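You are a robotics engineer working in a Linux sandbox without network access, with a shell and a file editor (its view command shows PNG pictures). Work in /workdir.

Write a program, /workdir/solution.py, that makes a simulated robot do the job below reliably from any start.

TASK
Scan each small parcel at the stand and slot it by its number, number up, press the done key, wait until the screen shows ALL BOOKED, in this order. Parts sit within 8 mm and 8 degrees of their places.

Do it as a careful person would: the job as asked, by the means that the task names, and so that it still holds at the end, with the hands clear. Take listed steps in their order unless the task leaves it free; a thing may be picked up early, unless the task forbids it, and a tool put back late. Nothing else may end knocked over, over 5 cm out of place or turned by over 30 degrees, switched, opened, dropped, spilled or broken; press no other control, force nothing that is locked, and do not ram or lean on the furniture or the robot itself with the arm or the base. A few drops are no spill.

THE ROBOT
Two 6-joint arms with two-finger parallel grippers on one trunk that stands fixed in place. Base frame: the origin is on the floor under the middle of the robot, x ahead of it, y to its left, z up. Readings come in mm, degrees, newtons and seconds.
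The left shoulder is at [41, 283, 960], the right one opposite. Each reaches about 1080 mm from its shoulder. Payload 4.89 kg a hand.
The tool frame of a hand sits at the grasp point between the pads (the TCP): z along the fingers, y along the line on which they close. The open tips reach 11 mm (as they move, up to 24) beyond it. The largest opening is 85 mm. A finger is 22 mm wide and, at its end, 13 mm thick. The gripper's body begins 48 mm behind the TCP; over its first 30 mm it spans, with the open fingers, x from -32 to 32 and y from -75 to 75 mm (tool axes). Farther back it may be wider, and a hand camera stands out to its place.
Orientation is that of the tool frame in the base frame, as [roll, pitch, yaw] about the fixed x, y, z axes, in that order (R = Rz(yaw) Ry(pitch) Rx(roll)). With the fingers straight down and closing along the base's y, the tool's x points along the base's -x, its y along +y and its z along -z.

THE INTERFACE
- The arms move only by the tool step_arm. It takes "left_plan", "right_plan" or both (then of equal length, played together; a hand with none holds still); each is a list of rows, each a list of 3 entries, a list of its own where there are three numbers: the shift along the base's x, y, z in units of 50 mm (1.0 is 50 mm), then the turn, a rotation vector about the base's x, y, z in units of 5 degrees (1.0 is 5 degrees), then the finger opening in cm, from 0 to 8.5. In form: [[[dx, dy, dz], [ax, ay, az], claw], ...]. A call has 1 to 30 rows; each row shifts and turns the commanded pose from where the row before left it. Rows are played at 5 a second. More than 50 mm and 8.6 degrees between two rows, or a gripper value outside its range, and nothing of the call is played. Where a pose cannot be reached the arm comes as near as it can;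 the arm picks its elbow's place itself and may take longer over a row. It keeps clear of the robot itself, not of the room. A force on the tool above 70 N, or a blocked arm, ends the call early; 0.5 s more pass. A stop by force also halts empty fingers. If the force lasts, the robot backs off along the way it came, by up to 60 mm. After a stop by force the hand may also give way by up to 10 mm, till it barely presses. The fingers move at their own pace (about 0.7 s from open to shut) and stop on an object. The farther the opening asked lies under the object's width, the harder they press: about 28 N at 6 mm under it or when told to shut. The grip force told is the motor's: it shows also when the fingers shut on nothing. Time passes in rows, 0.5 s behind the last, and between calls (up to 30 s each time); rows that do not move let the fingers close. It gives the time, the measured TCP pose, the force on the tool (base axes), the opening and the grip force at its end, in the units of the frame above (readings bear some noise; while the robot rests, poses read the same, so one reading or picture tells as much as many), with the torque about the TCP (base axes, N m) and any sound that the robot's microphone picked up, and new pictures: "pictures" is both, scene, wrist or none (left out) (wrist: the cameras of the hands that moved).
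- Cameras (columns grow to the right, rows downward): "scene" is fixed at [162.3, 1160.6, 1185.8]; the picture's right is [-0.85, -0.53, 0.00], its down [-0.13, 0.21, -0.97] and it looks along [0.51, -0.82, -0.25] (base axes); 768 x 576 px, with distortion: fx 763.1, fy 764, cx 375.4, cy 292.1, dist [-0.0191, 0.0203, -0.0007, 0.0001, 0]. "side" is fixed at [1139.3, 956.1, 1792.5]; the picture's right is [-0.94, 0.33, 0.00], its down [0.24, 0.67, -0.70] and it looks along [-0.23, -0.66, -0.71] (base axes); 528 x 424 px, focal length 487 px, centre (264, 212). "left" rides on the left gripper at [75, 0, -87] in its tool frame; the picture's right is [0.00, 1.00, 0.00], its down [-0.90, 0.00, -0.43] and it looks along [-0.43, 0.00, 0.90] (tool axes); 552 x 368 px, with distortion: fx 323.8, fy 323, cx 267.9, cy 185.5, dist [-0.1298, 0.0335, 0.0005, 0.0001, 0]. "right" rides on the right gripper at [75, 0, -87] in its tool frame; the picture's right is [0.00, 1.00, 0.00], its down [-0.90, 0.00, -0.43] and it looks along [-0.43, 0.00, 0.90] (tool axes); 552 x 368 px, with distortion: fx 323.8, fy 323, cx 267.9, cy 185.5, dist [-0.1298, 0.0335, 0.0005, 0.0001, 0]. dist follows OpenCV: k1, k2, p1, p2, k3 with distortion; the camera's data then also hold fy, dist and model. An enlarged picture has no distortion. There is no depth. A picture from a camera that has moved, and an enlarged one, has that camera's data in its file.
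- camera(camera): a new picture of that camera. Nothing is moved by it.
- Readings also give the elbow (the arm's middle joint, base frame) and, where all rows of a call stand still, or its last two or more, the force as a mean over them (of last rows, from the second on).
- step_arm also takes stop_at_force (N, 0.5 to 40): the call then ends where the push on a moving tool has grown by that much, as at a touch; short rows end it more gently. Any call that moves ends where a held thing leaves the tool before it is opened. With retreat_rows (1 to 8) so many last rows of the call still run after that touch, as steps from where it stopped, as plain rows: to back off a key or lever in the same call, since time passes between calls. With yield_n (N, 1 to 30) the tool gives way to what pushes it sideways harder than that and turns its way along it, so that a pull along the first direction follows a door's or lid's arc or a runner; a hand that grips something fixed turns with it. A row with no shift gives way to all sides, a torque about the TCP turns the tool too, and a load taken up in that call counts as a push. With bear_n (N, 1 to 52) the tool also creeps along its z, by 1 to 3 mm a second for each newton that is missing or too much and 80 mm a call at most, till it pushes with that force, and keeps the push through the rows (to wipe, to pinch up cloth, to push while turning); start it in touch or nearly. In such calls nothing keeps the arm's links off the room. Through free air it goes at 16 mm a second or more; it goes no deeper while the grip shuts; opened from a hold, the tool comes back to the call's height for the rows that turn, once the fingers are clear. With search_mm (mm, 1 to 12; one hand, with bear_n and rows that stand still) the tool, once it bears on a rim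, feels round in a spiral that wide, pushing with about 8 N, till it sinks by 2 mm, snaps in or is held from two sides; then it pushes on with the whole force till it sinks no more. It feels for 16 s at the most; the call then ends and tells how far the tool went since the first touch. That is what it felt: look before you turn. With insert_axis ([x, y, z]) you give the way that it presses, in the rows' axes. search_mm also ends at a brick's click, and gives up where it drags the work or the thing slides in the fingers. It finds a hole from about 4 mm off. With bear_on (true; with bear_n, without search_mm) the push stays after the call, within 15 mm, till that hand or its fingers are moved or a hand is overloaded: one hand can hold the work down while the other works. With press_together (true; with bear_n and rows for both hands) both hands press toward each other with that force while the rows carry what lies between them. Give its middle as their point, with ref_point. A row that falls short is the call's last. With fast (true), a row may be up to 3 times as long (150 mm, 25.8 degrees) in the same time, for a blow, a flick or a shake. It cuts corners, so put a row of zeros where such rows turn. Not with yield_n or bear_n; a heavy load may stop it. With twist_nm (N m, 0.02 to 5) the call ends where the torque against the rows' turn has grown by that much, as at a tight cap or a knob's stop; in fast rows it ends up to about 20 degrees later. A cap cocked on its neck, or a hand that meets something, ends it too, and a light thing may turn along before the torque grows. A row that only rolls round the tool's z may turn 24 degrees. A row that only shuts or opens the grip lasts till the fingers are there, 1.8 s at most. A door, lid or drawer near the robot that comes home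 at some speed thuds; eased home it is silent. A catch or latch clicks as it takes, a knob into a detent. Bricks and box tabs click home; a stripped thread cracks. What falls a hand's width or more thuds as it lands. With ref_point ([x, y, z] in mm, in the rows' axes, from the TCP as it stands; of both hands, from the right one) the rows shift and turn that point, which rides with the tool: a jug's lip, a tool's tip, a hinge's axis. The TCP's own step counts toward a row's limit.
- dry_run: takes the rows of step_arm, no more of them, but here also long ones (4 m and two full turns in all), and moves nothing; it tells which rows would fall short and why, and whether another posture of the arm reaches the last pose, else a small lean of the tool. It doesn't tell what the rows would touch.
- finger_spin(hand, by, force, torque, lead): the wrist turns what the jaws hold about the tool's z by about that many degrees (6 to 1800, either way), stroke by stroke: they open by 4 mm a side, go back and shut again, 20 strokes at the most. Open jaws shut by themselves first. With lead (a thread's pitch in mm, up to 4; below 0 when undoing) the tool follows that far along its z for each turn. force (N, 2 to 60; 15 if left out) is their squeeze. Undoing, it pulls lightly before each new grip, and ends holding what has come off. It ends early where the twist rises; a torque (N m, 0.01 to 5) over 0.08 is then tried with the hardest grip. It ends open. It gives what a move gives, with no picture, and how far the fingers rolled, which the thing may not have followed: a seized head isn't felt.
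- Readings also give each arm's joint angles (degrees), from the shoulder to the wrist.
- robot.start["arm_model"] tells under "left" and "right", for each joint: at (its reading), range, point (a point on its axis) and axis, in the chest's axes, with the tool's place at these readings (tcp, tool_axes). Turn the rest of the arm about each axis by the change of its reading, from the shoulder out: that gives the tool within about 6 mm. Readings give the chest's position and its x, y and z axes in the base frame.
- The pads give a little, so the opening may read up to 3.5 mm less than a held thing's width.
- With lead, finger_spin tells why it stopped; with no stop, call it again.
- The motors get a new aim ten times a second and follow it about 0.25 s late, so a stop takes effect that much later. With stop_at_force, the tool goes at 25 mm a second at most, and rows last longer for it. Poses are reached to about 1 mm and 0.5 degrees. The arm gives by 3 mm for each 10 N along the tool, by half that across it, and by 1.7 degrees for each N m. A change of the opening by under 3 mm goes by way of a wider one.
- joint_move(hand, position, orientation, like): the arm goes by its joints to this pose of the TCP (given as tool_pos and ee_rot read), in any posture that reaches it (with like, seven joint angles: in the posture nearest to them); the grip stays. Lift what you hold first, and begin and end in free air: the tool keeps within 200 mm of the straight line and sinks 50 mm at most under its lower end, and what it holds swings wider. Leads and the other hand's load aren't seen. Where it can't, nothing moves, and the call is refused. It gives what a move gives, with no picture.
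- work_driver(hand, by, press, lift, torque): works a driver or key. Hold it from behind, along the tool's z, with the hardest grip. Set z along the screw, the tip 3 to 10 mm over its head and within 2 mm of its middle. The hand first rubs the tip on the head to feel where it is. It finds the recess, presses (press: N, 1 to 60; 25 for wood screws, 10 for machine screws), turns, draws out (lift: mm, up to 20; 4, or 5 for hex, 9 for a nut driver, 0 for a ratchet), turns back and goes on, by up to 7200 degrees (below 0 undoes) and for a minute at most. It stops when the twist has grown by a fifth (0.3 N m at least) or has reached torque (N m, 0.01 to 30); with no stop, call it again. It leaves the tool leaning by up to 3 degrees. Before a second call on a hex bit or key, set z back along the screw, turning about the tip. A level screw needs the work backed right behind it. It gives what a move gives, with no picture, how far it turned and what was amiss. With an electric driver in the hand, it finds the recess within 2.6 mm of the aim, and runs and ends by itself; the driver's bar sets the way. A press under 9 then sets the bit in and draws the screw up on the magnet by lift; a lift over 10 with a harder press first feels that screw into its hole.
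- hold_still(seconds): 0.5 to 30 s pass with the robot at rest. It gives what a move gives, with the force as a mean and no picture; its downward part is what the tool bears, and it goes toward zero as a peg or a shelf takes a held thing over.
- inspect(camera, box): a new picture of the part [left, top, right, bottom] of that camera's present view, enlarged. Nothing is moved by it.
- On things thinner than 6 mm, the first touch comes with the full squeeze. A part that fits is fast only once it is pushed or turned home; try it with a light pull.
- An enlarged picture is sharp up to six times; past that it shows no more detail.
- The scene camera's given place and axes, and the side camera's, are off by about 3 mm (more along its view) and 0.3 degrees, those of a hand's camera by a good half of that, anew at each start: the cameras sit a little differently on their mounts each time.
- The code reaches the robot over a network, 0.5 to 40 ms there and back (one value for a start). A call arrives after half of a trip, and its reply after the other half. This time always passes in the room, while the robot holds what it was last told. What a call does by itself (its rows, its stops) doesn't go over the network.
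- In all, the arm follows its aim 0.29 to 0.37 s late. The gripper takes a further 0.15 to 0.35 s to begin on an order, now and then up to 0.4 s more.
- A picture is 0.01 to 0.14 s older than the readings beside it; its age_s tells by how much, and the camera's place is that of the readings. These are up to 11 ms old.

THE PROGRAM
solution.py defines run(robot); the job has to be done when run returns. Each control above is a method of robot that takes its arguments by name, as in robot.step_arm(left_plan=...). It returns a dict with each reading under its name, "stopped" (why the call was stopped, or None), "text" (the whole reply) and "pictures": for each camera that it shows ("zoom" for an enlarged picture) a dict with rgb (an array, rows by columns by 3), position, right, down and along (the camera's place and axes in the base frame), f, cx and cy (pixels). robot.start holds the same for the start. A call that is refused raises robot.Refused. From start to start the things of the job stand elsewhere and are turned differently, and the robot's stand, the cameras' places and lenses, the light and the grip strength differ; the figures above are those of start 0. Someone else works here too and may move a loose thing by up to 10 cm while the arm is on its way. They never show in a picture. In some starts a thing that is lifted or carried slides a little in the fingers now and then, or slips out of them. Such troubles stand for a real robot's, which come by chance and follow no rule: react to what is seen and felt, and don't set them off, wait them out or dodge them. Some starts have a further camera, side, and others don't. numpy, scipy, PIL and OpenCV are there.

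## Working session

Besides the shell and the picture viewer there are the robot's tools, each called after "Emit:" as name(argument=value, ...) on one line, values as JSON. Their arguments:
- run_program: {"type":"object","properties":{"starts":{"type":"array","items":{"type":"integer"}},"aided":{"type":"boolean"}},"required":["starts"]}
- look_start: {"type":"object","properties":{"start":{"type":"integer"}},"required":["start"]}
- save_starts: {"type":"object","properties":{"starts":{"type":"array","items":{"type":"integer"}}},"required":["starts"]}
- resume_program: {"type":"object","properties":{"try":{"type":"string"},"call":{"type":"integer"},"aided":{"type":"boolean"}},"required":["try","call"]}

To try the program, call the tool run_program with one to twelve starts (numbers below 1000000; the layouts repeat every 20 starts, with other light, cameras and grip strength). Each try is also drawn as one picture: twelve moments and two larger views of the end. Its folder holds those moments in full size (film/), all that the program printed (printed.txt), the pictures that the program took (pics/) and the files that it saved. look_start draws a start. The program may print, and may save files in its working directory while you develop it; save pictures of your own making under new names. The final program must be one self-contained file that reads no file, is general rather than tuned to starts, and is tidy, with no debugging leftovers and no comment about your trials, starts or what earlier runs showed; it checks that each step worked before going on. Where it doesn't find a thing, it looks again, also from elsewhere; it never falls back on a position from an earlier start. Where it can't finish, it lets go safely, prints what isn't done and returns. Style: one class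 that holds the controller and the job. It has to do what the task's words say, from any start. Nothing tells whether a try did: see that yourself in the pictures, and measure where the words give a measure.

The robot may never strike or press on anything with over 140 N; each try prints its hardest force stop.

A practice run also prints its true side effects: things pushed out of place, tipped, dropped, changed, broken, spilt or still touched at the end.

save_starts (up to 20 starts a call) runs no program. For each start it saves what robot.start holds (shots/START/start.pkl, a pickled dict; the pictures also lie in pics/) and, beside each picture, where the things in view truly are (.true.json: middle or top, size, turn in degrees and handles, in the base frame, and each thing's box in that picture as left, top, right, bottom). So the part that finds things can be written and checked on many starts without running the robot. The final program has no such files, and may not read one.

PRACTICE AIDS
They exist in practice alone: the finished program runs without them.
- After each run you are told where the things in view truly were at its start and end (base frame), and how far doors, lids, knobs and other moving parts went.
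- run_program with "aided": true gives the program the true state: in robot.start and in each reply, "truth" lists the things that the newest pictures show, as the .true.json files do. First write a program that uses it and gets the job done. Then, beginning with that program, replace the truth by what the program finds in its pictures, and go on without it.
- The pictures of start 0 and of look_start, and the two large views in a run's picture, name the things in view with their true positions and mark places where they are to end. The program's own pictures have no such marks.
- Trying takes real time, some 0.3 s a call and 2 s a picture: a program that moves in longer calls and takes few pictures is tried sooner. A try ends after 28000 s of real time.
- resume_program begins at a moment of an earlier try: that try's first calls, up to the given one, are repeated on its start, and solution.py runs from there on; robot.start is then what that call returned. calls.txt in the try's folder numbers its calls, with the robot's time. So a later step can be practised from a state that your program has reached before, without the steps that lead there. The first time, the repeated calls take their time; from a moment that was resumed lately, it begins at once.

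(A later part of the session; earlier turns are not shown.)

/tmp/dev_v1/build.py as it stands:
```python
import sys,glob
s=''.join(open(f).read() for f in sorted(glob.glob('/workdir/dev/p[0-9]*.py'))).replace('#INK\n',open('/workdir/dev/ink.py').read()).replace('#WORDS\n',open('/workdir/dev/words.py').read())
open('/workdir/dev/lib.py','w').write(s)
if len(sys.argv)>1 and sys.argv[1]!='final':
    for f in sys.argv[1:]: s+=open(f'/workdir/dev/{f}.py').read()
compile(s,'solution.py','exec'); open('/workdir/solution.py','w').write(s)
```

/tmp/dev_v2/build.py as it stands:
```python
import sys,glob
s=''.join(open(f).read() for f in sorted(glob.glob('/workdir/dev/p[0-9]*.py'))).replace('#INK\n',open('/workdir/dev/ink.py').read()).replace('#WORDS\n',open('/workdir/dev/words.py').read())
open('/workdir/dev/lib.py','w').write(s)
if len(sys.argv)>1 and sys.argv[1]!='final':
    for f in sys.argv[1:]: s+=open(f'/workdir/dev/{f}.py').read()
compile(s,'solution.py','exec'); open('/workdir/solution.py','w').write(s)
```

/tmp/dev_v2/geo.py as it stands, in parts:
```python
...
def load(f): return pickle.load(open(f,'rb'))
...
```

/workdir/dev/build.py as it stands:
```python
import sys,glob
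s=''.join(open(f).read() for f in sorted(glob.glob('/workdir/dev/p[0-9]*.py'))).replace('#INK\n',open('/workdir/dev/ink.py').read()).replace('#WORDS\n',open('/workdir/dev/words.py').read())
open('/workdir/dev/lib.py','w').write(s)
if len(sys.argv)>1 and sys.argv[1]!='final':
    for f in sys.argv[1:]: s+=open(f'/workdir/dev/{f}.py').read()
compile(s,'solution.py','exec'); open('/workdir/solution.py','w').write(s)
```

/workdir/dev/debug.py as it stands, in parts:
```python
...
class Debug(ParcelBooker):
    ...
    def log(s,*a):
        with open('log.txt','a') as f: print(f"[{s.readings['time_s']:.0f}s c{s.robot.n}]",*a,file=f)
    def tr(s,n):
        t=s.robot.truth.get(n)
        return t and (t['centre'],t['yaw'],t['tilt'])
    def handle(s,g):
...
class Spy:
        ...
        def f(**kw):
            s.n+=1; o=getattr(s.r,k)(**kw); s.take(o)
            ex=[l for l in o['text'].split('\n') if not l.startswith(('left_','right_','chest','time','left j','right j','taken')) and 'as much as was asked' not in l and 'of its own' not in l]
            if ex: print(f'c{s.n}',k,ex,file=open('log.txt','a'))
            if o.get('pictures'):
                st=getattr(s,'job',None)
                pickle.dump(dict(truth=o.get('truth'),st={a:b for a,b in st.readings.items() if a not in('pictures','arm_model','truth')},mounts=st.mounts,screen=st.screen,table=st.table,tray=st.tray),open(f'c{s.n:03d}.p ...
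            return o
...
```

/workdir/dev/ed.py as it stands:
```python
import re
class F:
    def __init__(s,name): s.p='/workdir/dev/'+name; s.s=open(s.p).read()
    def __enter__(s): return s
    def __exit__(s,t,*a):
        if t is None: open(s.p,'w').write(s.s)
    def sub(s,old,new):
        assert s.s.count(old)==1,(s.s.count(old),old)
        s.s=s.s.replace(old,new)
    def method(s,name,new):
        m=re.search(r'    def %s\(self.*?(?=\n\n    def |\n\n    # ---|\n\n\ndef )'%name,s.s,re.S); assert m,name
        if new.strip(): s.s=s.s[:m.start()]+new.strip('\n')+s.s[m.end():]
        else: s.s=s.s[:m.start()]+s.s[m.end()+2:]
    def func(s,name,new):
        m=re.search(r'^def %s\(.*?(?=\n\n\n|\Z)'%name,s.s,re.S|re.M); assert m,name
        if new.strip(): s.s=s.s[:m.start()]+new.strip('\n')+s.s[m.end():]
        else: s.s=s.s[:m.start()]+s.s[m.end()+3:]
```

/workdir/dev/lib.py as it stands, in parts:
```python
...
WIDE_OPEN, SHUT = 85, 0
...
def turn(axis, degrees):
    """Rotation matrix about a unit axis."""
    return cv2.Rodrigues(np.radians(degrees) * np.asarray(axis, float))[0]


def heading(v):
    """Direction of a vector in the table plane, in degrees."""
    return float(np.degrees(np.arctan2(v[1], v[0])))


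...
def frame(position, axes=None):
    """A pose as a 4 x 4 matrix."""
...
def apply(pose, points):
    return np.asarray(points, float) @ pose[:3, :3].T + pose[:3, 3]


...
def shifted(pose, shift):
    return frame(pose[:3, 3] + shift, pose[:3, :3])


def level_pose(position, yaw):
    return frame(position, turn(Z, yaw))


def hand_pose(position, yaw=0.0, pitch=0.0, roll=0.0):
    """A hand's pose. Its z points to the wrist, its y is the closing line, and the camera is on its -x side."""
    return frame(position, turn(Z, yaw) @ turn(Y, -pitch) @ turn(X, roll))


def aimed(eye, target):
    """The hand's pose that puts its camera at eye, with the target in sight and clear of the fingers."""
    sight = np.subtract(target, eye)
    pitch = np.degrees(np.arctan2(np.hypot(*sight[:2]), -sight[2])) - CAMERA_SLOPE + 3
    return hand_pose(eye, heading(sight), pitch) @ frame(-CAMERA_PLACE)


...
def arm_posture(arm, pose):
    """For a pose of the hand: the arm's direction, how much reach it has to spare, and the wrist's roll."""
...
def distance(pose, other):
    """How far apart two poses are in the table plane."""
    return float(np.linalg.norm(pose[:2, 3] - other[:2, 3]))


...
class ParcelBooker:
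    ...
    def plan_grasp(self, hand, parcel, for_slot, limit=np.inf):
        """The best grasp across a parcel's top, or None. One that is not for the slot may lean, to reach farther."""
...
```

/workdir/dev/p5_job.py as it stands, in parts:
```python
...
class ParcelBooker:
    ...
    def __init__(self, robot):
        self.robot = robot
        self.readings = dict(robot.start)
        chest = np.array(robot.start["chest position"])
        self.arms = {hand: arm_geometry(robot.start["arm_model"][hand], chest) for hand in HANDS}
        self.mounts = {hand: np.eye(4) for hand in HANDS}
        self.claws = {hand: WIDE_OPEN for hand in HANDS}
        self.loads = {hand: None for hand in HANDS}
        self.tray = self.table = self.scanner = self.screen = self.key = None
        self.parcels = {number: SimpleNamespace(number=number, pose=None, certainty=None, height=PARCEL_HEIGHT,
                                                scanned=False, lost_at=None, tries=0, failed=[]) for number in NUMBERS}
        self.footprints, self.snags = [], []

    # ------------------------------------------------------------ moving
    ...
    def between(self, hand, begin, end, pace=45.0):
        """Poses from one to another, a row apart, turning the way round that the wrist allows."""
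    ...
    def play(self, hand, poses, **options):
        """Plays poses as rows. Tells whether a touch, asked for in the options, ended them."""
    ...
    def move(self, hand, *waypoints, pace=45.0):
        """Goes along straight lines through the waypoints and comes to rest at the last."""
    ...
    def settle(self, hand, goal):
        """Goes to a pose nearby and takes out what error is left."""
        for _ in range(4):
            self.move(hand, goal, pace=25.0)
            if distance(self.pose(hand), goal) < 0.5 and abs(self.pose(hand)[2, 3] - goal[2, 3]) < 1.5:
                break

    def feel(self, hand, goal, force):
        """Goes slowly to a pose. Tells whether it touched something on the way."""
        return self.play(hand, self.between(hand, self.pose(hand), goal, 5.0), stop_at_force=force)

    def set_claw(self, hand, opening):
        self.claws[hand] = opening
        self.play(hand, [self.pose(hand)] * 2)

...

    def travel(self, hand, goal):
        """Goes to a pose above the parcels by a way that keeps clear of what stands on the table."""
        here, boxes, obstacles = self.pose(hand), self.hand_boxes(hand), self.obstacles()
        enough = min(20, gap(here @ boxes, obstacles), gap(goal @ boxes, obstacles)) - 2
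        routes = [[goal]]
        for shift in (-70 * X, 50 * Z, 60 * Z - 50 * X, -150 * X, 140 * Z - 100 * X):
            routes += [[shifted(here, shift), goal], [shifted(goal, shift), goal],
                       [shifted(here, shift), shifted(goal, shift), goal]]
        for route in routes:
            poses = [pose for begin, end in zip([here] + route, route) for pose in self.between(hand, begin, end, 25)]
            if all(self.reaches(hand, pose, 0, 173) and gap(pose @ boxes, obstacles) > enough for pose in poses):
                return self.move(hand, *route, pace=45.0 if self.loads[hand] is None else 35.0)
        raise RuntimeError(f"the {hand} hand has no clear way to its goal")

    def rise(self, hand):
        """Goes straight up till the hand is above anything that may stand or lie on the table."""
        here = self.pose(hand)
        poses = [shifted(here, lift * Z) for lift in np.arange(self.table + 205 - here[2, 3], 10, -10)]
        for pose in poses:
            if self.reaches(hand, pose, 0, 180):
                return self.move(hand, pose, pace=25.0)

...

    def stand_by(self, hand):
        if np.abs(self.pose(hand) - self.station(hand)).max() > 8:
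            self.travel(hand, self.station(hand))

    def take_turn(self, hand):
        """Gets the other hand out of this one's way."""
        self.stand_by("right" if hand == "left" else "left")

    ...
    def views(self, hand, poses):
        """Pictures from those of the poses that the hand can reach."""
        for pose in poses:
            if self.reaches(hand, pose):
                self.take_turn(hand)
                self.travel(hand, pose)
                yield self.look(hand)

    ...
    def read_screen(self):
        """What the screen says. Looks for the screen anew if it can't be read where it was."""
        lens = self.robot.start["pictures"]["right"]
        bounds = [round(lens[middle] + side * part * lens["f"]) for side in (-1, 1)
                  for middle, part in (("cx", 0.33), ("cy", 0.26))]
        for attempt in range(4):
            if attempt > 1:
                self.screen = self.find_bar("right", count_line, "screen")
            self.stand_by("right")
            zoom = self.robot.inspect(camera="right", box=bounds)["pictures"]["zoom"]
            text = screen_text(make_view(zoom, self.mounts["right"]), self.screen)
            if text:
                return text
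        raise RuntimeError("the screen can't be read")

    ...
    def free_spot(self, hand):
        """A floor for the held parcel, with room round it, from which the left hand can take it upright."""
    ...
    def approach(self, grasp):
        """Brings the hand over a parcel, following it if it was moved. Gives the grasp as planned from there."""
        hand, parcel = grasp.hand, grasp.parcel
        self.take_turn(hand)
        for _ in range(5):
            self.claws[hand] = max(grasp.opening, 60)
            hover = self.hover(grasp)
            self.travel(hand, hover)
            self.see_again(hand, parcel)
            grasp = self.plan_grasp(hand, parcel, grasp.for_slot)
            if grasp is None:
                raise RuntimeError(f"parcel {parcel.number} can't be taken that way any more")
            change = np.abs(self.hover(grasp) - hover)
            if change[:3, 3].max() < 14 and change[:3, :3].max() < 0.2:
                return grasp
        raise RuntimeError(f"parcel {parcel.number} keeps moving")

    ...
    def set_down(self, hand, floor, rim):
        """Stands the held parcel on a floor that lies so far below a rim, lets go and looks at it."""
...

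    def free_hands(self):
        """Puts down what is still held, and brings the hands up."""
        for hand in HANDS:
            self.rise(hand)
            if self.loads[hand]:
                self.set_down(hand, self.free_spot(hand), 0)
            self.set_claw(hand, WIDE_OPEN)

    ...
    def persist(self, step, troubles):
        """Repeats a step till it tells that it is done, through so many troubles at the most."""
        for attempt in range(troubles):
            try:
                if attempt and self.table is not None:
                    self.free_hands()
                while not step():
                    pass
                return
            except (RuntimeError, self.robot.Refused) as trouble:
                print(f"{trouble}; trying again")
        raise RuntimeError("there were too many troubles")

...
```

Emit:
run_program(starts=[8,9,10,19], aided=true)

```text
start 8: the program ran to its end; ended at 797 s after 492 calls; force stops 0; side effects: none; picture: runs/011_start8/film.png
truly, at the start (base frame, mm): small parcel middle [643.0, -87.0, 776.0], turned 138.0 degrees; small parcel middle [699.0, -181.0, 783.0], turned 179.0 degrees; small parcel middle [725.0, -274.0, 780.0], turned 158.0 degrees; small parcel middle [678.0, -360.0, 777.0], turned 178.0 degrees; small parcel middle [717.0, -425.0, 784.0], turned -1.0 degrees; small parcel middle [808.0, -29.0, 781.0], turned -135.0 degrees; small parcel middle [978.0, -81.0, 778.0], turned 155.0 degrees; small parcel middle [880.0, -253.0, 785.0], turned 177.0 degrees; small parcel middle [895.0, -336.0, 782.0], turned -172.0 degrees; small parcel middle [905.0, -424.0, 779.0], turned 19.0 degrees; done key middle [723.0, 10.0, 764.0], slid to -0.0 (shut 0.0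, open 3.0); arrivals screen middle [1125.0, -220.0, 870.0], turned -90.0 degrees
truly, at the end (base frame, mm): small parcel middle [873.0, 347.0, 782.0], turned 180.0 degrees; small parcel middle [716.0, 348.0, 789.0], turned 180.0 degrees; small parcel middle [872.0, 137.0, 786.0], turned -180.0 degrees; small parcel middle [715.0, 136.0, 783.0], turned -180.0 degrees; small parcel middle [717.0, 277.0, 790.0], turned 0.0 degrees; small parcel middle [872.0, 206.0, 787.0], turned -180.0 degrees; small parcel middle [978.0, -81.0, 778.0], turned 155.0 degrees; small parcel middle [874.0, 417.0, 791.0], turned 180.0 degrees; small parcel middle [715.0, 208.0, 788.0], turned 180.0 degrees; small parcel middle [872.0, 277.0, 785.0], turned 0.0 degrees; done key middle [723.0, 10.0, 764.0], slid to -0.0 (shut 0.0, open 3.0); arrivals screen middle [1125.0, -220.0, 870.0], turned -90.0 degrees; arrivals notice middle [1143.0, 225.0, 834.0], turned -92.0 degrees
truly, parts that move: done key slides from 0 (shut) to 3 (open) mm: -0 at the start, -0 to -0 on the way, -0 at the end
parcel 1 can't be taken that way any more; trying again

start 9: the program ran to its end; ended at 678 s after 436 calls; force stops 0; side effects: arrival is still touched; picture: runs/011_start9/film.png
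truly, at the start (base frame, mm): small parcel middle [826.0, 134.0, 776.0], turned 78.0 degrees; small parcel middle [686.0, 50.0, 783.0], turned 171.0 degrees; small parcel middle [709.0, -115.0, 780.0], turned -172.0 degrees; small parcel middle [703.0, -238.0, 777.0], turned 175.0 degrees; small parcel middle [725.0, -306.0, 784.0], turned 178.0 degrees; small parcel middle [961.0, 58.0, 781.0], turned 144.0 degrees; small parcel middle [860.0, -31.0, 778.0], turned 180.0 degrees; small parcel middle [856.0, -101.0, 785.0], turned -177.0 degrees; small parcel middle [1016.0, -167.0, 782.0], turned -38.0 degrees; small parcel middle [883.0, -298.0, 779.0], turned 20.0 degrees; done key middle [723.0, 160.0, 764.0], slid to -0.0 (shut 0.0, open 3.0); arrivals screen middle [1125.0, -70.0, 870.0], turned -90.0 degrees
truly, at the end (base frame, mm): small parcel middle [873.0, 496.0, 782.0], turned 0.0 degrees; small parcel middle [718.0, 497.0, 789.0], turned -180.0 degrees; small parcel middle [873.0, 286.0, 786.0], turned 180.0 degrees; small parcel middle [703.0, -238.0, 835.0], turned 175.0 degrees; small parcel middle [717.0, 427.0, 790.0], turned 180.0 degrees; small parcel middle [961.0, 58.0, 781.0], turned 144.0 degrees; small parcel middle [716.0, 567.0, 784.0], turned -180.0 degrees; small parcel middle [873.0, 566.0, 791.0], turned 180.0 degrees; small parcel middle [1016.0, -167.0, 782.0], turned -38.0 degrees; small parcel middle [873.0, 427.0, 785.0], turned 0.0 degrees; done key middle [723.0, 160.0, 764.0], slid to -0.0 (shut 0.0, open 3.0); arrivals screen middle [1125.0, -70.0, 870.0], turned -90.0 degrees
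truly, parts that move: done key slides from 0 (shut) to 3 (open) mm: -0 at the start, -0 to -0 on the way, -0 at the end
parcel 7 slipped out of the left hand; trying again
parcel 8 slipped out of the left hand; trying again
the left hand fell short of its goal; trying again
the left hand fell short of its goal; trying again
the left hand fell short of its goal; trying again
the left hand fell short of its goal; trying again
the left hand fell short of its goal; trying again
the left hand fell short of its goal; trying again
the left hand fell short of its goal; trying again
the left hand fell short of its goal; trying again
the left hand fell short of its goal; trying again
the left hand fell short of its goal; trying again
the left hand fell short of its goal; trying again
the left hand fell short of its goal; trying again
the left hand fell short of its goal; trying again
the left hand fell short of its goal; trying again
the left hand fell short of its goal; trying again
the left hand fell short of its goal; trying again
the left hand fell short of its goal; trying again
the left hand fell short of its goal; trying again
the left hand fell short of its goal; trying again
the left hand fell short of its goal; trying again
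the left hand fell short of its goal; trying again
the left hand fell short of its goal; trying again
the left hand fell short of its goal; trying again
the left hand fell short of its goal; trying again
the left hand fell short of its goal; trying again
the left hand fell short of its goal; trying again
the left hand fell short of its goal; trying again
the left hand fell short of its goal; trying again
CRASH

start 10: the program ran to its end; ended at 829 s after 550 calls; force stops 0; side effects: none; picture: runs/011_start10/film.png
truly, at the start (base frame, mm): small parcel middle [705.0, 74.0, 776.0], turned -159.0 degrees; small parcel middle [762.0, -12.0, 783.0], turned 171.0 degrees; small parcel middle [736.0, -103.0, 780.0], turned -178.0 degrees; small parcel middle [712.0, -187.0, 777.0], turned -180.0 degrees; small parcel middle [721.0, -293.0, 784.0], turned -119.0 degrees; small parcel middle [870.0, 139.0, 781.0], turned 140.0 degrees; small parcel middle [941.0, -13.0, 778.0], turned 15.0 degrees; small parcel middle [953.0, -116.0, 785.0], turned -8.0 degrees; small parcel middle [903.0, -201.0, 782.0], turned 173.0 degrees; small parcel middle [852.0, -301.0, 779.0], turned -163.0 degrees; done key middle [723.0, 160.0, 764.0], slid to -0.0 (shut 0.0, open 3.0); arrivals screen middle [1125.0, -70.0, 870.0], turned -90.0 degrees
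truly, at the end (base frame, mm): small parcel middle [872.0, 496.0, 782.0], turned -180.0 degrees; small parcel middle [716.0, 497.0, 789.0], turned 180.0 degrees; small parcel middle [871.0, 286.0, 786.0], turned -180.0 degrees; small parcel middle [714.0, 288.0, 783.0], turned -180.0 degrees; small parcel middle [715.0, 427.0, 790.0], turned 180.0 degrees; small parcel middle [871.0, 356.0, 787.0], turned 180.0 degrees; small parcel middle [716.0, 567.0, 784.0], turned 0.0 degrees; small parcel middle [872.0, 567.0, 791.0], turned 0.0 degrees; small parcel middle [715.0, 358.0, 788.0], turned -180.0 degrees; small parcel middle [872.0, 427.0, 785.0], turned 180.0 degrees; done key middle [723.0, 160.0, 764.0], slid to -0.0 (shut 0.0, open 3.0); arrivals screen middle [1125.0, -70.0, 870.0], turned -90.0 degrees
truly, parts that move: done key slides from 0 (shut) to 3 (open) mm: -0 at the start, -0 to 2.6 on the way, -0 at the end
parcel 9 slipped out of the left hand; trying again
All ten parcels are booked.

start 19: the program ran to its end; ended at 1460 s after 862 calls; force stops 0; side effects: none; picture: runs/011_start19/film.png
truly, at the start (base frame, mm): small parcel middle [715.0, -25.0, 776.0], turned -144.0 degrees; small parcel middle [782.0, -132.0, 783.0], turned 179.0 degrees; small parcel middle [710.0, -204.0, 780.0], turned 170.0 degrees; small parcel middle [717.0, -284.0, 777.0], turned -177.0 degrees; small parcel middle [723.0, -366.0, 784.0], turned -11.0 degrees; small parcel middle [920.0, -19.0, 781.0], turned -159.0 degrees; small parcel middle [955.0, -117.0, 778.0], turned 9.0 degrees; small parcel middle [866.0, -210.0, 785.0], turned 180.0 degrees; small parcel middle [885.0, -280.0, 782.0], turned 2.0 degrees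; small parcel middle [1006.0, -356.0, 779.0], turned -71.0 degrees; done key middle [723.0, 60.0, 764.0], slid to -0.0 (shut 0.0, open 3.0); arrivals screen middle [1125.0, -170.0, 870.0], turned -90.0 degrees
truly, at the end (base frame, mm): small parcel middle [928.0, 419.0, 795.0], turned 111.0 degrees; small parcel middle [716.0, 398.0, 789.0], turned 180.0 degrees; small parcel middle [871.0, 187.0, 786.0], turned 180.0 degrees; small parcel middle [715.0, 187.0, 783.0], turned -180.0 degrees; small parcel middle [716.0, 327.0, 790.0], turned 0.0 degrees; small parcel middle [872.0, 256.0, 787.0], turned 180.0 degrees; small parcel middle [716.0, 467.0, 784.0], turned 0.0 degrees; small parcel middle [751.0, -143.0, 763.0], turned 179.0 degrees; small parcel middle [714.0, 258.0, 788.0], turned 0.0 degrees; small parcel middle [988.0, -147.0, 762.0], turned -40.0 degrees; done key middle [723.0, 60.0, 764.0], slid to -0.0 (shut 0.0, open 3.0); arrivals screen middle [1125.0, -170.0, 870.0], turned -90.0 degrees
truly, parts that move: done key slides from 0 (shut) to 3 (open) mm: -0 at the start, -0 to -0 on the way, -0 at the end
parcel 7 slipped out of the left hand; trying again
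parcel 7 slipped out of the left hand; trying again
parcel 10 slipped out of the left hand; trying again
parcel 6 slipped out of the right hand; trying again
parcel 6 met something on its way down; trying again
parcel 6 met something on its way down; trying again
parcel 6 met something on its way down; trying again
parcel 6 slipped out of the left hand; trying again
parcel 8 slipped out of the right hand; trying again
parcel 8 slipped out of the right hand; trying again
```

```bash
cd /workdir; echo 8; tail -8 runs/011_start8/log.txt | cut -c1-250; grep -A4 RESCAN runs/011_start8/log.txt | head -12| cut -c1-200; echo 9; grep -v "hold True\|screen \[" runs/011_start9/log.txt | tail -42 | cut -c1-250 | awk '!s[substr($0,6)]++' | head -30; echo 19;  grep -E "HANDLE|TROUBLE|SLIP|search|stopped|touch|END" runs/011_start19/log.txt | cut -c1-230
```

```text
8
[734s c454] HANDLE 5 left slot cost 1.3 room 5.2 open 66 tilt 0 way 0.0 [ 0. -0. -6.] [ 692.5 -175.7  808.6]
[742s c457]   approach: update [-1.6  1.8 -1.2] error [-0.   1.2 -0.6] room 4.0 open 66
[756s c466]   hold True [-0.5  1.6  5.7] change [-0.   1.7 -0.6] [-0.2  0.1 -0.2]
[763s c470]   screen ['SLOT', 5] 9
[785s c486]   slotted [-0.6 -1.7 73.6] 0.1 ([715.0, 136.0, 783.0], -180.0, 0)
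[785s c486] HANDLE 1 left relay cost 21.5 room 2.5 open 56 tilt 44 way 1.0 [ 44.  -0. -14.] [937.8 -64.2 806.5]
[793s c490] TROUBLE parcel 1 can't be taken that way any more ([978.0, -81.0, 778.0], 155.0, 0) [888.8 -41.4 944.4]
[797s c492] END real 1111 s unfinished [1]
[162s c92] RESCAN
[162s c93]   screen ['SLOT', 7] 2
[167s c97]   screen ['SLOT', 7] 2
[167s c97] RESCAN done
[192s c114]   slotted [ 0.5  0.4 71.6] -0.3 ([873.0, 347.0, 782.0], 180.0, 0)
[192s c114] HANDLE 2 left slot cost 0.0 room 7.2 open 60 tilt 0 way 0.0 [  0.   0. -14.] [ 699.4 -180.7  811.7]
[196s c116]   approach: update [-0.2  0.8 -0.2] error [ 0.2  1.1 -0.5] room 7.5 open 60
[209s c125]   hold True [-0.8  1.7 13.6] change [-0.7  2.3 -0.3] [-0.1  0.  -0.1]
9
[645s c404]   approach: update [-0.8  1.6 -1.2] error [-0.2  0.9  0.1] room 10.5 open 66
c409 step_arm ['left hand out of reach, approached as far as the arm can: row 3 (row 3: the arm would meet the other arm; short by 5.0 mm and 0.0 degrees)']
[654s c409] TROUBLE the left hand fell short of its goal ([703.0, -238.0, 835.0], 175.0, 0) [ 702.9 -237.5  858.8]
c410 step_arm ['left hand out of reach, approached as far as the arm can: row 1 (row 1: the arm would meet the other arm; short by 22.0 mm and 0.0 degrees)']
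c414 step_arm ['left hand out of reach, approached as far as the arm can: row 1 (row 1: the arm would meet the other arm; short by 21.0 mm and 0.0 degrees)']
c415 step_arm ['left hand out of reach, approached as far as the arm can: row 1 (row 1: the arm would meet the other arm; short by 23.0 mm and 0.0 degrees)']
c422 step_arm ['left hand out of reach, approached as far as the arm can: row 1 (row 1: the arm would meet the other arm; short by 20.0 mm and 0.0 degrees)']
[678s c436] CRASH Traceback (most recent call last):
  File "solution.py", line 1464, in run
    try: job.run()
         ~~~~~~~^^
  File "solution.py", line 1388, in run
    self.persist(self.slot_next, 30)
    ~~~~~~~~~~~~^^^^^^^^^^^^^^^^^^^^
  File "solution.py", line 1342, in persist
    raise RuntimeError("there were too many troubles")
RuntimeError: there were too many troubles

[678s c436] END real 941 s unfinished [4, 5, 9]
19
[75s c44] HANDLE 7 left slot cost 0.0 room 10.5 open 66 tilt 0 way 0.0 [ -0.   0. -14.] [716.5 -25.  798.1]
c66 step_arm ['stopped in row 9 (left hand): the held thing left the tool; the commanded pose is now the measured one']
[115s c66] TROUBLE parcel 7 slipped out of the left hand ([872.0, 397.0, 810.0], 112.0, 0) [871.9 396.8 905.1]
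[115s c68] SLIP {'name': 'small parcel', 'centre': [872.0, 397.0, 810.0], 'size': [114.0, 42.0, 72.0], 'yaw': 112.0, 'tilt': 0, 'foot_top_z': [774.0, 846.0]}
[121s c73]   search 7 (array([871.6, 397.8, 845.2]), 0) ([872.0, 397.0, 810.0], 112.0, 0)
[121s c73] HANDLE 7 left slot cost 0.0 room 10.5 open 66 tilt 0 way 0.0 [  0.   0. -14.] [871.6 397.8 831.2]
c83 step_arm ['stopped in row 5 (left hand): the held thing left the tool; the commanded pose is now the measured one']
[137s c83] TROUBLE parcel 7 slipped out of the left hand ([928.0, 419.0, 795.0], 111.0, 90) [872.6 398.6 909.3]
[137s c85] SLIP {'name': 'small parcel', 'centre': [928.0, 419.0, 795.0], 'size': [114.0, 42.0, 72.0], 'yaw': 111.0, 'tilt': 90, 'foot_top_z': [774.0, 816.0]}
[296s c161]   search 7 False ([928.0, 419.0, 795.0], 111.0, 90)
[296s c161] HANDLE 2 left slot cost 1.3 room 9.1 open 66 tilt 10 way 0.0 [  0.   0. -14.] [ 782.  -131.9  811.8]
[364s c201] HANDLE 10 left slot cost 0.6 room 10.3 open 66 tilt 0 way 0.0 [ 12.  -0. -14.] [ 698.5 -201.5  806.5]
c212 step_arm ['heard: thud', 'stopped in row 12 (left hand): the held thing left the tool; the commanded pose is now the measured one']
[384s c212] TROUBLE parcel 10 slipped out of the left hand ([801.0, 9.0, 780.0], 96.0, 0) [808.   41.6 940.9]
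[384s c214] SLIP {'name': 'small parcel', 'centre': [801.0, 9.0, 780.0], 'size': [121.0, 45.0, 80.0], 'yaw': 96.0, 'tilt': 0, 'foot_top_z': [740.0, 820.0]}
[390s c218]   search 10 (array([800.1,  10.1, 820.4]), 0) ([801.0, 9.0, 780.0], 96.0, 0)
[390s c218] HANDLE 10 left slot cost 0.0 room 10.5 open 66 tilt 0 way 0.0 [ -0.   0. -14.] [800.1  10.1 806.4]
[436s c250] HANDLE 6 right relay cost 0.5 room 4.1 open 56 tilt 0 way 0.0 [  0.   0. -14.] [ 864.9 -209.6  815.4]
c261 step_arm ['stopped in row 6 (right hand): the held thing left the tool; the commanded pose is now the measured one']
[458s c261] TROUBLE parcel 6 slipped out of the right hand ([864.0, -211.0, 785.0], 180.0, 0) [ 865.9 -210.2  930.2]
[458s c263] SLIP {'name': 'small parcel', 'centre': [864.0, -211.0, 785.0], 'size': [115.0, 46.0, 90.0], 'yaw': 180.0, 'tilt': 0, 'foot_top_z': [740.0, 830.0]}
[464s c268]   search 6 (array([ 864. , -211.3,  832.8]), 0) ([864.0, -211.0, 785.0], 180.0, 0)
[464s c268] HANDLE 9 right relay cost 1.9 room 4.9 open 66 tilt 10 way 0.0 [ 12.   0. -14.] [909.9 -23.5 807.5]
[500s c291] HANDLE 9 left slot cost 0.0 room 5.7 open 66 tilt 0 way 0.0 [  0.  -0. -14.] [748.2 -90.7 809. ]
[550s c323] HANDLE 3 right relay cost 0.0 room 10.5 open 66 tilt 0 way 0.0 [  0.  -0. -14.] [ 724.  -365.7  815.7]
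[584s c343] HANDLE 3 left slot cost 0.0 room 6.2 open 66 tilt 0 way 0.0 [  0.   0. -14.] [722.3 -91.8 815.7]
[636s c378] HANDLE 5 right relay cost 0.0 room 10.5 open 66 tilt 0 way 0.0 [ -0.   0. -14.] [ 718.5 -284.8  801.1]
[672s c401] HANDLE 5 left slot cost 0.0 room 10.5 open 66 tilt 0 way 0.0 [  0.  -0. -14.] [722.9 -91.6 800.8]
[715s c428] HANDLE 1 right relay cost 2.5 room 7.6 open 66 tilt 20 way 0.0 [  0.   0. -14.] [ 955.7 -117.6  803.2]
[751s c452] HANDLE 1 left slot cost 1.3 room 5.9 open 66 tilt 0 way 0.0 [ 0.  0. -6.] [747.3 -91.  811.6]
[810s c491] HANDLE 6 right relay cost 0.6 room 5.5 open 56 tilt 0 way 0.0 [-12.   0. -14.] [ 876.  -211.4  818.8]
[846s c517] HANDLE 6 left slot cost 0.0 room 10.5 open 66 tilt 0 way 0.0 [ -0.   0. -14.] [ 723.8 -141.3  818. ]
[890s c545]   touch [ 0.8 -0.4 27.7]
[892s c546] TROUBLE parcel 6 met something on its way down ([872.0, 467.0, 893.0], 180.0, 0) [871.5 466.9 923.5]
[917s c562] HANDLE 6 left slot cost 0.0 room 10.5 open 66 tilt 0 way 0.0 [  0.   0. -14.] [747.8 -90.9 815.4]
[943s c581]   touch [ 0.1  0.4 28.2]
[944s c582] TROUBLE parcel 6 met something on its way down ([872.0, 467.0, 892.0], 180.0, 0) [872.  466.9 924. ]
[968s c597] HANDLE 6 left slot cost 0.0 room 10.5 open 66 tilt 0 way 0.0 [  0.  -0. -14.] [747.7 -91.5 815.4]
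[988s c610]   touch [-0.6 -1.  27.9]
[990s c611] TROUBLE parcel 6 met something on its way down ([872.0, 467.0, 893.0], 180.0, 0) [871.9 467.3 923.8]
[1016s c627] HANDLE 6 left slot cost 0.0 room 10.5 open 66 tilt 0 way 0.0 [  0.  -0. -14.] [747.2 -92.1 815.7]
c639 step_arm ['heard: thud', 'stopped in row 9 (left hand): the held thing left the tool; the commanded pose is now the measured one']
[1032s c639] TROUBLE parcel 6 slipped out of the left hand ([751.0, -143.0, 763.0], 179.0, 90) [782.2  63.6 962.7]
[1032s c641] SLIP {'name': 'small parcel', 'centre': [751.0, -143.0, 763.0], 'size': [115.0, 46.0, 90.0], 'yaw': 179.0, 'tilt': 90, 'foot_top_z': [740.0, 786.0]}
[1185s c715]   search 6 (array([ 752.2, -189.6,  764.9]), 90) ([751.0, -143.0, 763.0], 179.0, 90)
[1185s c715] HANDLE 4 right relay cost 0.0 room 10.5 open 66 tilt 0 way 0.0 [  0.   0. -14.] [ 886.5 -281.   810.7]
[1222s c737] HANDLE 4 left slot cost 0.7 room 4.7 open 66 tilt 0 way 0.0 [  0.   0. -10.] [798.2 -42.1 814.8]
[1271s c769] HANDLE 8 right relay cost 6.5 room 7.9 open 66 tilt 14 way 0.0 [  0.  -0. -14.] [1006.  -357.2  806.2]
c777 step_arm ['stopped in row 6 (right hand): the held thing left the tool; the commanded pose is now the measured one']
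[1290s c777] TROUBLE parcel 8 slipped out of the right hand ([1022.0, -352.0, 779.0], -69.0, 0) [1005.9 -356.8  917.9]
[1290s c779] SLIP {'name': 'small parcel', 'centre': [1022.0, -352.0, 779.0], 'size': [122.0, 44.0, 78.0], 'yaw': -69.0, 'tilt': 0, 'foot_top_z': [740.0, 818.0]}
[1298s c784]   search 8 (array([1022. , -352.8,  820. ]), 0) ([1022.0, -352.0, 779.0], -69.0, 0)
[1298s c784] HANDLE 8 right relay cost 9.1 room 4.6 open 66 tilt 30 way 0.0 [  0.   0. -14.] [1022.  -352.8  806. ]
c796 step_arm ['heard: thud', 'stopped in row 11 (right hand): the held thing left the tool; the commanded pose is now the measured one']
[1331s c796] TROUBLE parcel 8 slipped out of the right hand ([988.0, -147.0, 762.0], -40.0, 90) [876.1 -95.3 912. ]
[1331s c798] SLIP {'name': 'small parcel', 'centre': [988.0, -147.0, 762.0], 'size': [122.0, 44.0, 78.0], 'yaw': -40.0, 'tilt': 90, 'foot_top_z': [740.0, 783.0]}
[1460s c862]   search 8 False ([988.0, -147.0, 762.0], -40.0, 90)
[1460s c862] END real 2833 s unfinished [6, 7, 8]
```

View /workdir/runs/011_start19/film.png

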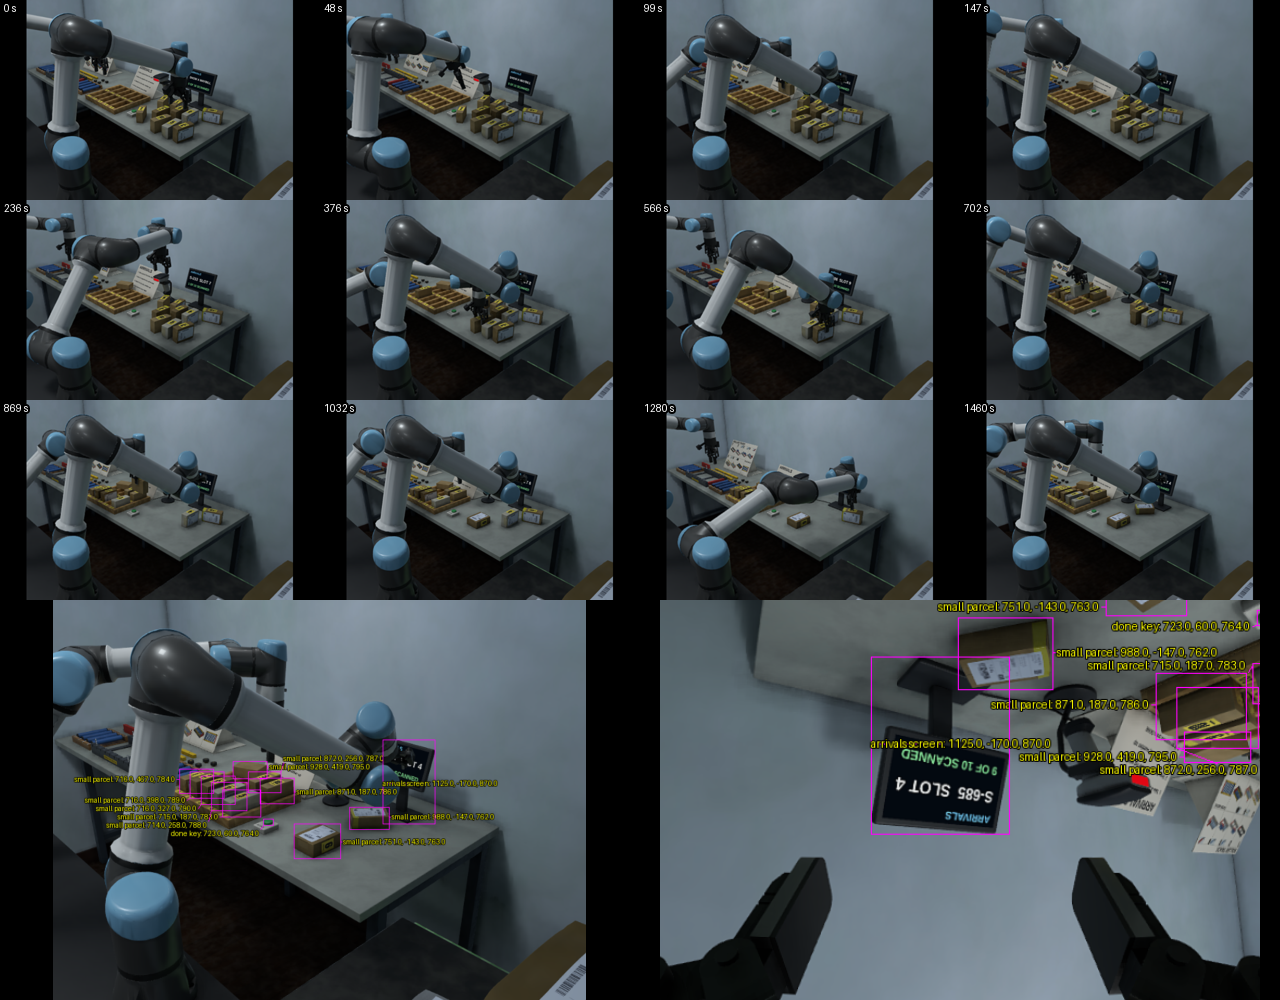

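```bash
cd /workdir; tail -3 runs/011_start19/calls.txt; cat /tmp/a.txt | sed -E 's/ [0-9]+[lr][S-]\([0-4],t[012]+\)//g'; cat > /tmp/e.py <<'EOF'
import sys; sys.path.insert(0,'/workdir/dev')
from ed import F
with F('p5_job.py') as f:
    f.sub('''    def travel(self, hand, goal):
        """Goes to a pose above the parcels by a way that keeps clear of what stands on the table."""''','''    def go_round(self, hand, goal):
        """Goes to a pose above the parcels by a way that keeps clear of what stands on the table."""''')
    f.method('station','''
    def watch_pose(self):
        """The pose from which the right hand reads the screen."""
        return aimed(apply(self.screen, (-440, -280, 170)), apply(self.screen, (0, 0, 35)))
''')
    f.method('stand_by','''
    def is_at(self, hand, pose):
        return np.abs(self.pose(hand) - pose).max() < 8
''')
    f.method('take_turn','''
    def take_turn(self, hand, goal):
        """Gets the other hand out of this one's way: to its own side, or the right one to where it sees the screen."""
        self.working, other = hand, "right" if hand == "left" else "left"
        waits = [hand_pose(self.arms[other].base * (1, 1.25, 1) + (480, 0, 100))]
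        if other == "right" and self.screen is not None \\
                and min(distance(self.watch_pose(), pose) for pose in (goal, self.pose(hand))) > 240:
            waits.append(self.watch_pose())
        if not any(self.is_at(other, pose) for pose in waits):
            self.go_round(other, waits[-1])

    def travel(self, hand, goal):
        self.take_turn(hand, goal)
        self.go_round(hand, goal)
''')
    f.sub('''                self.take_turn(hand)
                self.travel(hand, pose)''','''                self.travel(hand, pose)''')
    f.sub('''        self.take_turn(hand)
        for _ in range(5):''','''        for _ in range(5):''')
    f.sub('''            self.stand_by("right")
''','''            if not self.is_at("right", self.watch_pose()):
                self.go_round("right", self.watch_pose())
''')
    f.sub("        self.footprints, self.snags = [], []","        self.footprints, self.snags = [], []\n        self.working = \"left\"")
    f.method('free_hands','''
    def free_hand(self):
        """Brings the working hand up, and puts down what it still holds."""
        hand = self.working
        self.take_turn(hand, self.pose(hand))
        self.rise(hand)
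        if self.loads[hand]:
            self.set_down(hand, self.free_spot(hand), 0)
        self.set_claw(hand, WIDE_OPEN)
''')
    f.sub('self.free_hands()','self.free_hand()')
EOF
python3 /tmp/e.py
cat > dev/mkstate.py <<'EOF'
import sys,pickle,glob,numpy as np
run=sys.argv[1]; start=int(run.split('start')[-1])%20
d=pickle.load(open(sorted(glob.glob(run+'/c*.pkl'))[-1],'rb'))
s=pickle.load(open(f'/workdir/shots/{start}/start.pkl','rb'))
L=lambda a:np.round(a,5).tolist()
t=d['tray'][:3,3]
open('/workdir/dev/state.py','w').write(f"""
ARM={s['arm_model']!r}
LENS={ {k:s['pictures']['right'][k] for k in ('f','cx','cy')}!r}
def restore(robot,cls):
    spy=Spy(robot); spy.start=dict(robot.start); spy.start['arm_model']=ARM; spy.start['chest position']=[0,0,960.]; spy.start['pictures']=dict(right=LENS)
    if 'left_tool_pos' not in spy.start: spy.start.update(robot.hold_still(seconds=0.5)); spy.start['pictures']=dict(right=LENS)
    j=spy.job=cls(spy); j.mounts=dict(left=np.array({L(d['mounts']['left'])}),right=np.array({L(d['mounts']['right'])}))
    j.tray=np.array({L(d['tray'])}); j.table={d['table']}; j.screen=np.array({L(d['screen'])})
    j.scanner=frame({L(t+(289,-408,155))}); j.key=frame({L(t+(84,-408,-7))})
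    j.footprints=[np.array({L(t[:2])})+p for p in ((60,-480),(70,-830),(360,-820),(320,-500))]
    return j
""")
EOF
python3 dev/mkstate.py runs/011_start19
cat > dev/exp1.py <<'EOF'

def true_label(j,n,facing):
    t=j.robot.truth[n]; a=turn(Z,t['yaw'])[:,0]; nn=np.cross(Z,a); nn*=np.sign(nn@facing)
    j.parcels[n].height=t['size'][2]
    return frame(np.array(t['centre'])+nn*t['size'][2]/2,np.column_stack([a,np.cross(nn,a),nn]))
def tip(j,hand,n,e=10,force=4,lean=0,step=3,upto=75):
    p=j.parcels[n]; P=p.pose; nn=P[:3,2]; up=P[:3,1]*np.sign(P[2,1]); k=np.cross(nn,up)
    pivot=P[:3,3]-p.height*nn-22*up
    yaw=heading(-nn); opts=[frame(0,turn(k,lean))@hand_pose(0,yaw+y) for y in (0,180)]
    tips=np.array([(x,y,-24.) for x in (-11,11) for y in (-13,13)])
    def support(R,m):
        c=tips@R[:3,:3].T; h=c@m; return c[h<h.min()+0.5].mean(0)
    c=pivot+44*up+e*nn
    opts=[shifted(R,c-support(R,turn(k,3)@up)) for R in opts]
    H=min(opts,key=lambda H:abs(arm_posture(j.arms[hand],H)[2]))
    j.claws[hand]=0
    j.travel(hand,shifted(H,90*Z)); j.move(hand,shifted(H,25*Z)); j.settle(hand,shifted(H,12*Z))
    t=j.feel(hand,shifted(H,-8*Z),2); j.log('touch',t,(j.pose(hand)-H)[:3,3],j.readings[hand+'_ft_force'])
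    pose=j.pose(hand); poses=[]
    for th in np.arange(step/2,upto,step):
        r=pose[:3,3]+support(pose,turn(k,th)@up)-pivot
        pose=shifted(pose,turn(k,step)@r-r); poses.append(pose)
    prev=j.pose(hand)
    for i in range(0,len(poses),5):
        here=j.pose(hand); chunk=[shifted(q,(here-prev)[:3,3]*Z) for q in poses[i:i+5]]
        j.play(hand,chunk,bear_n=force); prev=poses[i:i+5][-1]
        j.robot.camera(camera='scene')
        j.log('arc',(i+5)*step,(j.pose(hand)-prev)[:3,3],j.readings[hand+'_ft_force'],j.tr(n))
    here=j.pose(hand); j.move(hand,shifted(here,-25*nn+5*Z),shifted(here,-45*nn+20*Z),pace=5.); j.move(hand,shifted(here,-45*nn+150*Z))
    j.robot.camera(camera='scene'); j.log('after',j.tr(n))
def drag(j,hand,n,shift,force=5,pitch=25):
    p=j.parcels[n]; c=apply(p.pose,(0,0,-p.height/2))+22*Z
    H=hand_pose(0,heading(c-j.arms[hand].base),pitch); H=shifted(H,c-apply(H,(-11,0,-24)))
    j.claws[hand]=0
    j.travel(hand,shifted(H,90*Z)); j.move(hand,shifted(H,25*Z)); j.settle(hand,shifted(H,12*Z))
    t=j.feel(hand,shifted(H,-8*Z),2); j.log('touch',t,(j.pose(hand)-H)[:3,3],j.readings[hand+'_ft_force'])
    for _ in range(2):
        j.play(hand,j.between(hand,j.pose(hand),shifted(j.pose(hand),np.array(shift)/2),5.),bear_n=force)
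        j.robot.camera(camera='scene'); j.log('drag',j.pose(hand)[:3,3],j.readings[hand+'_ft_force'],j.tr(n))
    j.move(hand,shifted(j.pose(hand),120*Z))
def run(robot):
    j=restore(robot,Debug)
    try:
        j.robot.camera(camera='scene'); j.log(j.robot.truth)
        j.parcels[6].pose=true_label(j,6,-Y); tip(j,'right',6)
        j.parcels[6].pose=None
        j.parcels[8].pose=true_label(j,8,X); drag(j,'right',8,(-90,-60,0))
    except Exception: j.log('CRASH',traceback.format_exc()[-900:])
    print(open('log.txt').read())
EOF
python3 dev/build.py debug state exp1
```

```text
860 1454.4 s camera
861 1459.5 s step_arm
862 1459.5 s camera
0 15s LEFT []
1 28s LEFT []
2 105s 1l-(5,t28) 8r-(6,t0) 10r-(11,t0) LEFT []
3 17s 1r-(8,t22) LEFT []
4 14s LEFT []
5 17s LEFT []
6 33s 3r-(8,t10) LEFT []
7 25s LEFT []
8 30s 1l-(21,t44) LEFT []
9 13s 4r-(6,t36) 9l-(8,t22) LEFT []
10 17s 9l-(9,t36) LEFT []
11 23s LEFT []
12 28s LEFT []
13 140s 2l-(11,t0) LEFT []
14 18s LEFT []
15 38s 4r-(12,t0) LEFT []
16 24s LEFT []
17 14s LEFT []
18 38s LEFT []
19 27s 3r-(8,t10) LEFT []
```

Emit:
resume_program(try="runs/011_start19", call=861, aided=true)

```text
start 19: the program ran to its end; ended at 1503 s after 31 calls; force stops 0; side effects: none; picture: runs/012_start19/film.png
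truly, at the start (base frame, mm): small parcel middle [715.0, -25.0, 776.0], turned -144.0 degrees; small parcel middle [782.0, -132.0, 783.0], turned 179.0 degrees; small parcel middle [710.0, -204.0, 780.0], turned 170.0 degrees; small parcel middle [717.0, -284.0, 777.0], turned -177.0 degrees; small parcel middle [723.0, -366.0, 784.0], turned -11.0 degrees; small parcel middle [920.0, -19.0, 781.0], turned -159.0 degrees; small parcel middle [955.0, -117.0, 778.0], turned 9.0 degrees; small parcel middle [866.0, -210.0, 785.0], turned 180.0 degrees; small parcel middle [885.0, -280.0, 782.0], turned 2.0 degrees; small parcel middle [1006.0, -356.0, 779.0], turned -71.0 degrees; done key middle [723.0, 60.0, 764.0], slid to -0.0 (shut 0.0, open 3.0); arrivals screen middle [1125.0, -170.0, 870.0], turned -90.0 degrees
truly, at the end (base frame, mm): small parcel middle [926.0, 420.0, 795.0], turned 102.0 degrees; small parcel middle [716.0, 398.0, 789.0], turned 180.0 degrees; small parcel middle [869.0, 187.0, 786.0], turned 179.0 degrees; small parcel middle [714.0, 187.0, 783.0], turned -180.0 degrees; small parcel middle [718.0, 327.0, 790.0], turned 0.0 degrees; small parcel middle [873.0, 256.0, 787.0], turned 179.0 degrees; small parcel middle [717.0, 467.0, 784.0], turned -1.0 degrees; small parcel middle [743.0, -43.0, 785.0], turned 173.0 degrees; small parcel middle [798.0, -118.0, 761.0], turned -7.0 degrees; small parcel middle [992.0, -368.0, 762.0], turned -63.0 degrees; done key middle [723.0, 60.0, 764.0], slid to -0.0 (shut 0.0, open 3.0); arrivals screen middle [1125.0, -170.0, 870.0], turned -90.0 degrees; track roller middle [735.0, 616.0, 766.0], turned -90.0 degrees; track roller middle [735.0, 672.0, 766.0], turned -90.0 degrees; track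 roller middle [735.0, 728.0, 766.0], turned -90.0 degrees; roller holder middle [735.0, 700.0, 755.0], turned -90.0 degrees
truly, parts that move: done key slides from 0 (shut) to 3 (open) mm: -0 at the start, -0 to -0 on the way, -0 at the end
[1458s c1] {7: {'name': 'small parcel', 'centre': [926.0, 420.0, 795.0], 'size': [114.0, 42.0, 72.0], 'yaw': 102.0, 'tilt': 90, 'foot_top_z': [774.0, 816.0]}, 2: {'name': 'small parcel', 'centre': [716.0, 398.0, 789.0], 'size': [118.0, 44.0, 86.0], 'yaw': 180.0, 'tilt': 0, 'foot_top_z': [746.0, 832.0]}, 10: {'name': 'small parcel', 'centre': [869.0, 187.0, 786.0], 'size': [121.0, 45.0, 80.0], 'yaw': 179.0, 'tilt': 0, 'foot_top_z': [746.0, 826.0]}, 5: {'name': 'small parcel', 'centre': [714.0, 187.0, 783.0], 'size': [125.0, 46.0, 74.0], 'yaw': -180.0, 'tilt': 0, 'foot_top_z': [746.0, 820.0]}, 3: {'name': 'small parcel', 'centre': [718.0, 327.0, 790.0], 'size': [116.0, 42.0, 88.0], 'yaw': 0.0, 'tilt': 0, 'foot_top_z': [746.0, 834.0]}, 9: {'name': 'small parcel', 'centre': [873.0, 256.0, 787.0], 'size': [120.0, 44.0, 82.0], 'yaw': 179.0, 'tilt': 0, 'foot_top_z': [746.0, 828.0]}, 1: {'name': 'small parcel', 'centre': [717.0, 467.0, 784.0], 'size': [124.0, 45.0, 76.0], 'yaw': -1.0, 'tilt': 0, 'foot_top_z': [746.0, 822.0]}, 6: {'name': 'small parcel', 'centre': [743.0, -43.0, 785.0], 'size': [115.0, 46.0, 90.0], 'yaw': 173.0, 'tilt': 0, 'foot_top_z': [740.0, 830.0]}, 4: {'name': 'small parcel', 'centre': [798.0, -118.0, 761.0], 'size': [119.0, 42.0, 84.0], 'yaw': -7.0, 'tilt': 90, 'foot_top_z': [740.0, 782.0]}, 8: {'name': 'small parcel', 'centre': [1036.0, -342.0, 779.0], 'size': [122.0, 44.0, 78.0], 'yaw': -65.0, 'tilt': 0, 'foot_top_z': [740.0, 818.0]}}
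[1472s c6] touch False [-0.2 -0.3 -7.5] [-0.1, 0.8, 0.8]
[1473s c8] arc 15 [-0.4  0.1 -8.6] [-0.2, -0.1, -0.3] ([743.0, -43.0, 785.0], 173.0, 0)
[1475s c10] arc 30 [ -0.2   0.2 -17.3] [1.1, 0.7, -1.0] ([743.0, -43.0, 785.0], 173.0, 0)
[1477s c12] arc 45 [  0.3   0.3 -25.1] [-0.7, 0.2, 0.6] ([743.0, -43.0, 785.0], 173.0, 0)
[1478s c14] arc 60 [  0.   -1.4 -30.4] [-1.4, -3.0, 4.8] ([743.0, -43.0, 785.0], 173.0, 0)
[1480s c16] arc 75 [  0.6  -0.8 -22.5] [-1.1, -4.7, 8.4] ([743.0, -43.0, 785.0], 173.0, 0)
[1485s c19] after ([743.0, -43.0, 785.0], 173.0, 0)
[1495s c26]   touch [ 0.4  0.3 24.9]
[1495s c26] touch True [ 0.4  0.3 16.9] [-1.1, 2.0, 4.2]
[1498s c28] drag [ 992.6 -371.7  842.3] [-1.7, 0.7, 4.5] ([1017.0, -355.0, 785.0], -65.0, 30)
[1501s c30] drag [ 954.1 -401.8  826.5] [-0.3, 0.0, 0.4] ([992.0, -368.0, 762.0], -63.0, 90)
```

```bash
cd /workdir; python3 - <<'EOF'
s=open('dev/exp1.py').read()
i=s.index('def run(robot)')
s=s[:i]+'''def run(robot):
    j=restore(robot,Debug)
    try:
        j.robot.camera(camera='scene')
        for n,t in j.robot.truth.items():
            p=j.parcels[n]; p.height=t['size'][2]; p.certainty=np.eye(3)*.01
            if t['tilt']<2: p.pose=level_pose(t['centre'][:2]+[t['foot_top_z'][1]],t['yaw'])
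        j.parcels[4].pose=true_label(j,4,-Y); j.parcels[7].pose=true_label(j,7,X)
        tip(j,'left',7)
        j.handle(j.plan_grasp('right',j.parcels[6],False))
        tip(j,'right',4)
    except Exception: j.log('CRASH',traceback.format_exc()[-900:])
    print(open('log.txt').read())
'''
open('dev/exp1.py','w').write(s)
EOF
python3 dev/build.py debug state exp1
```

```text
(no output)
```

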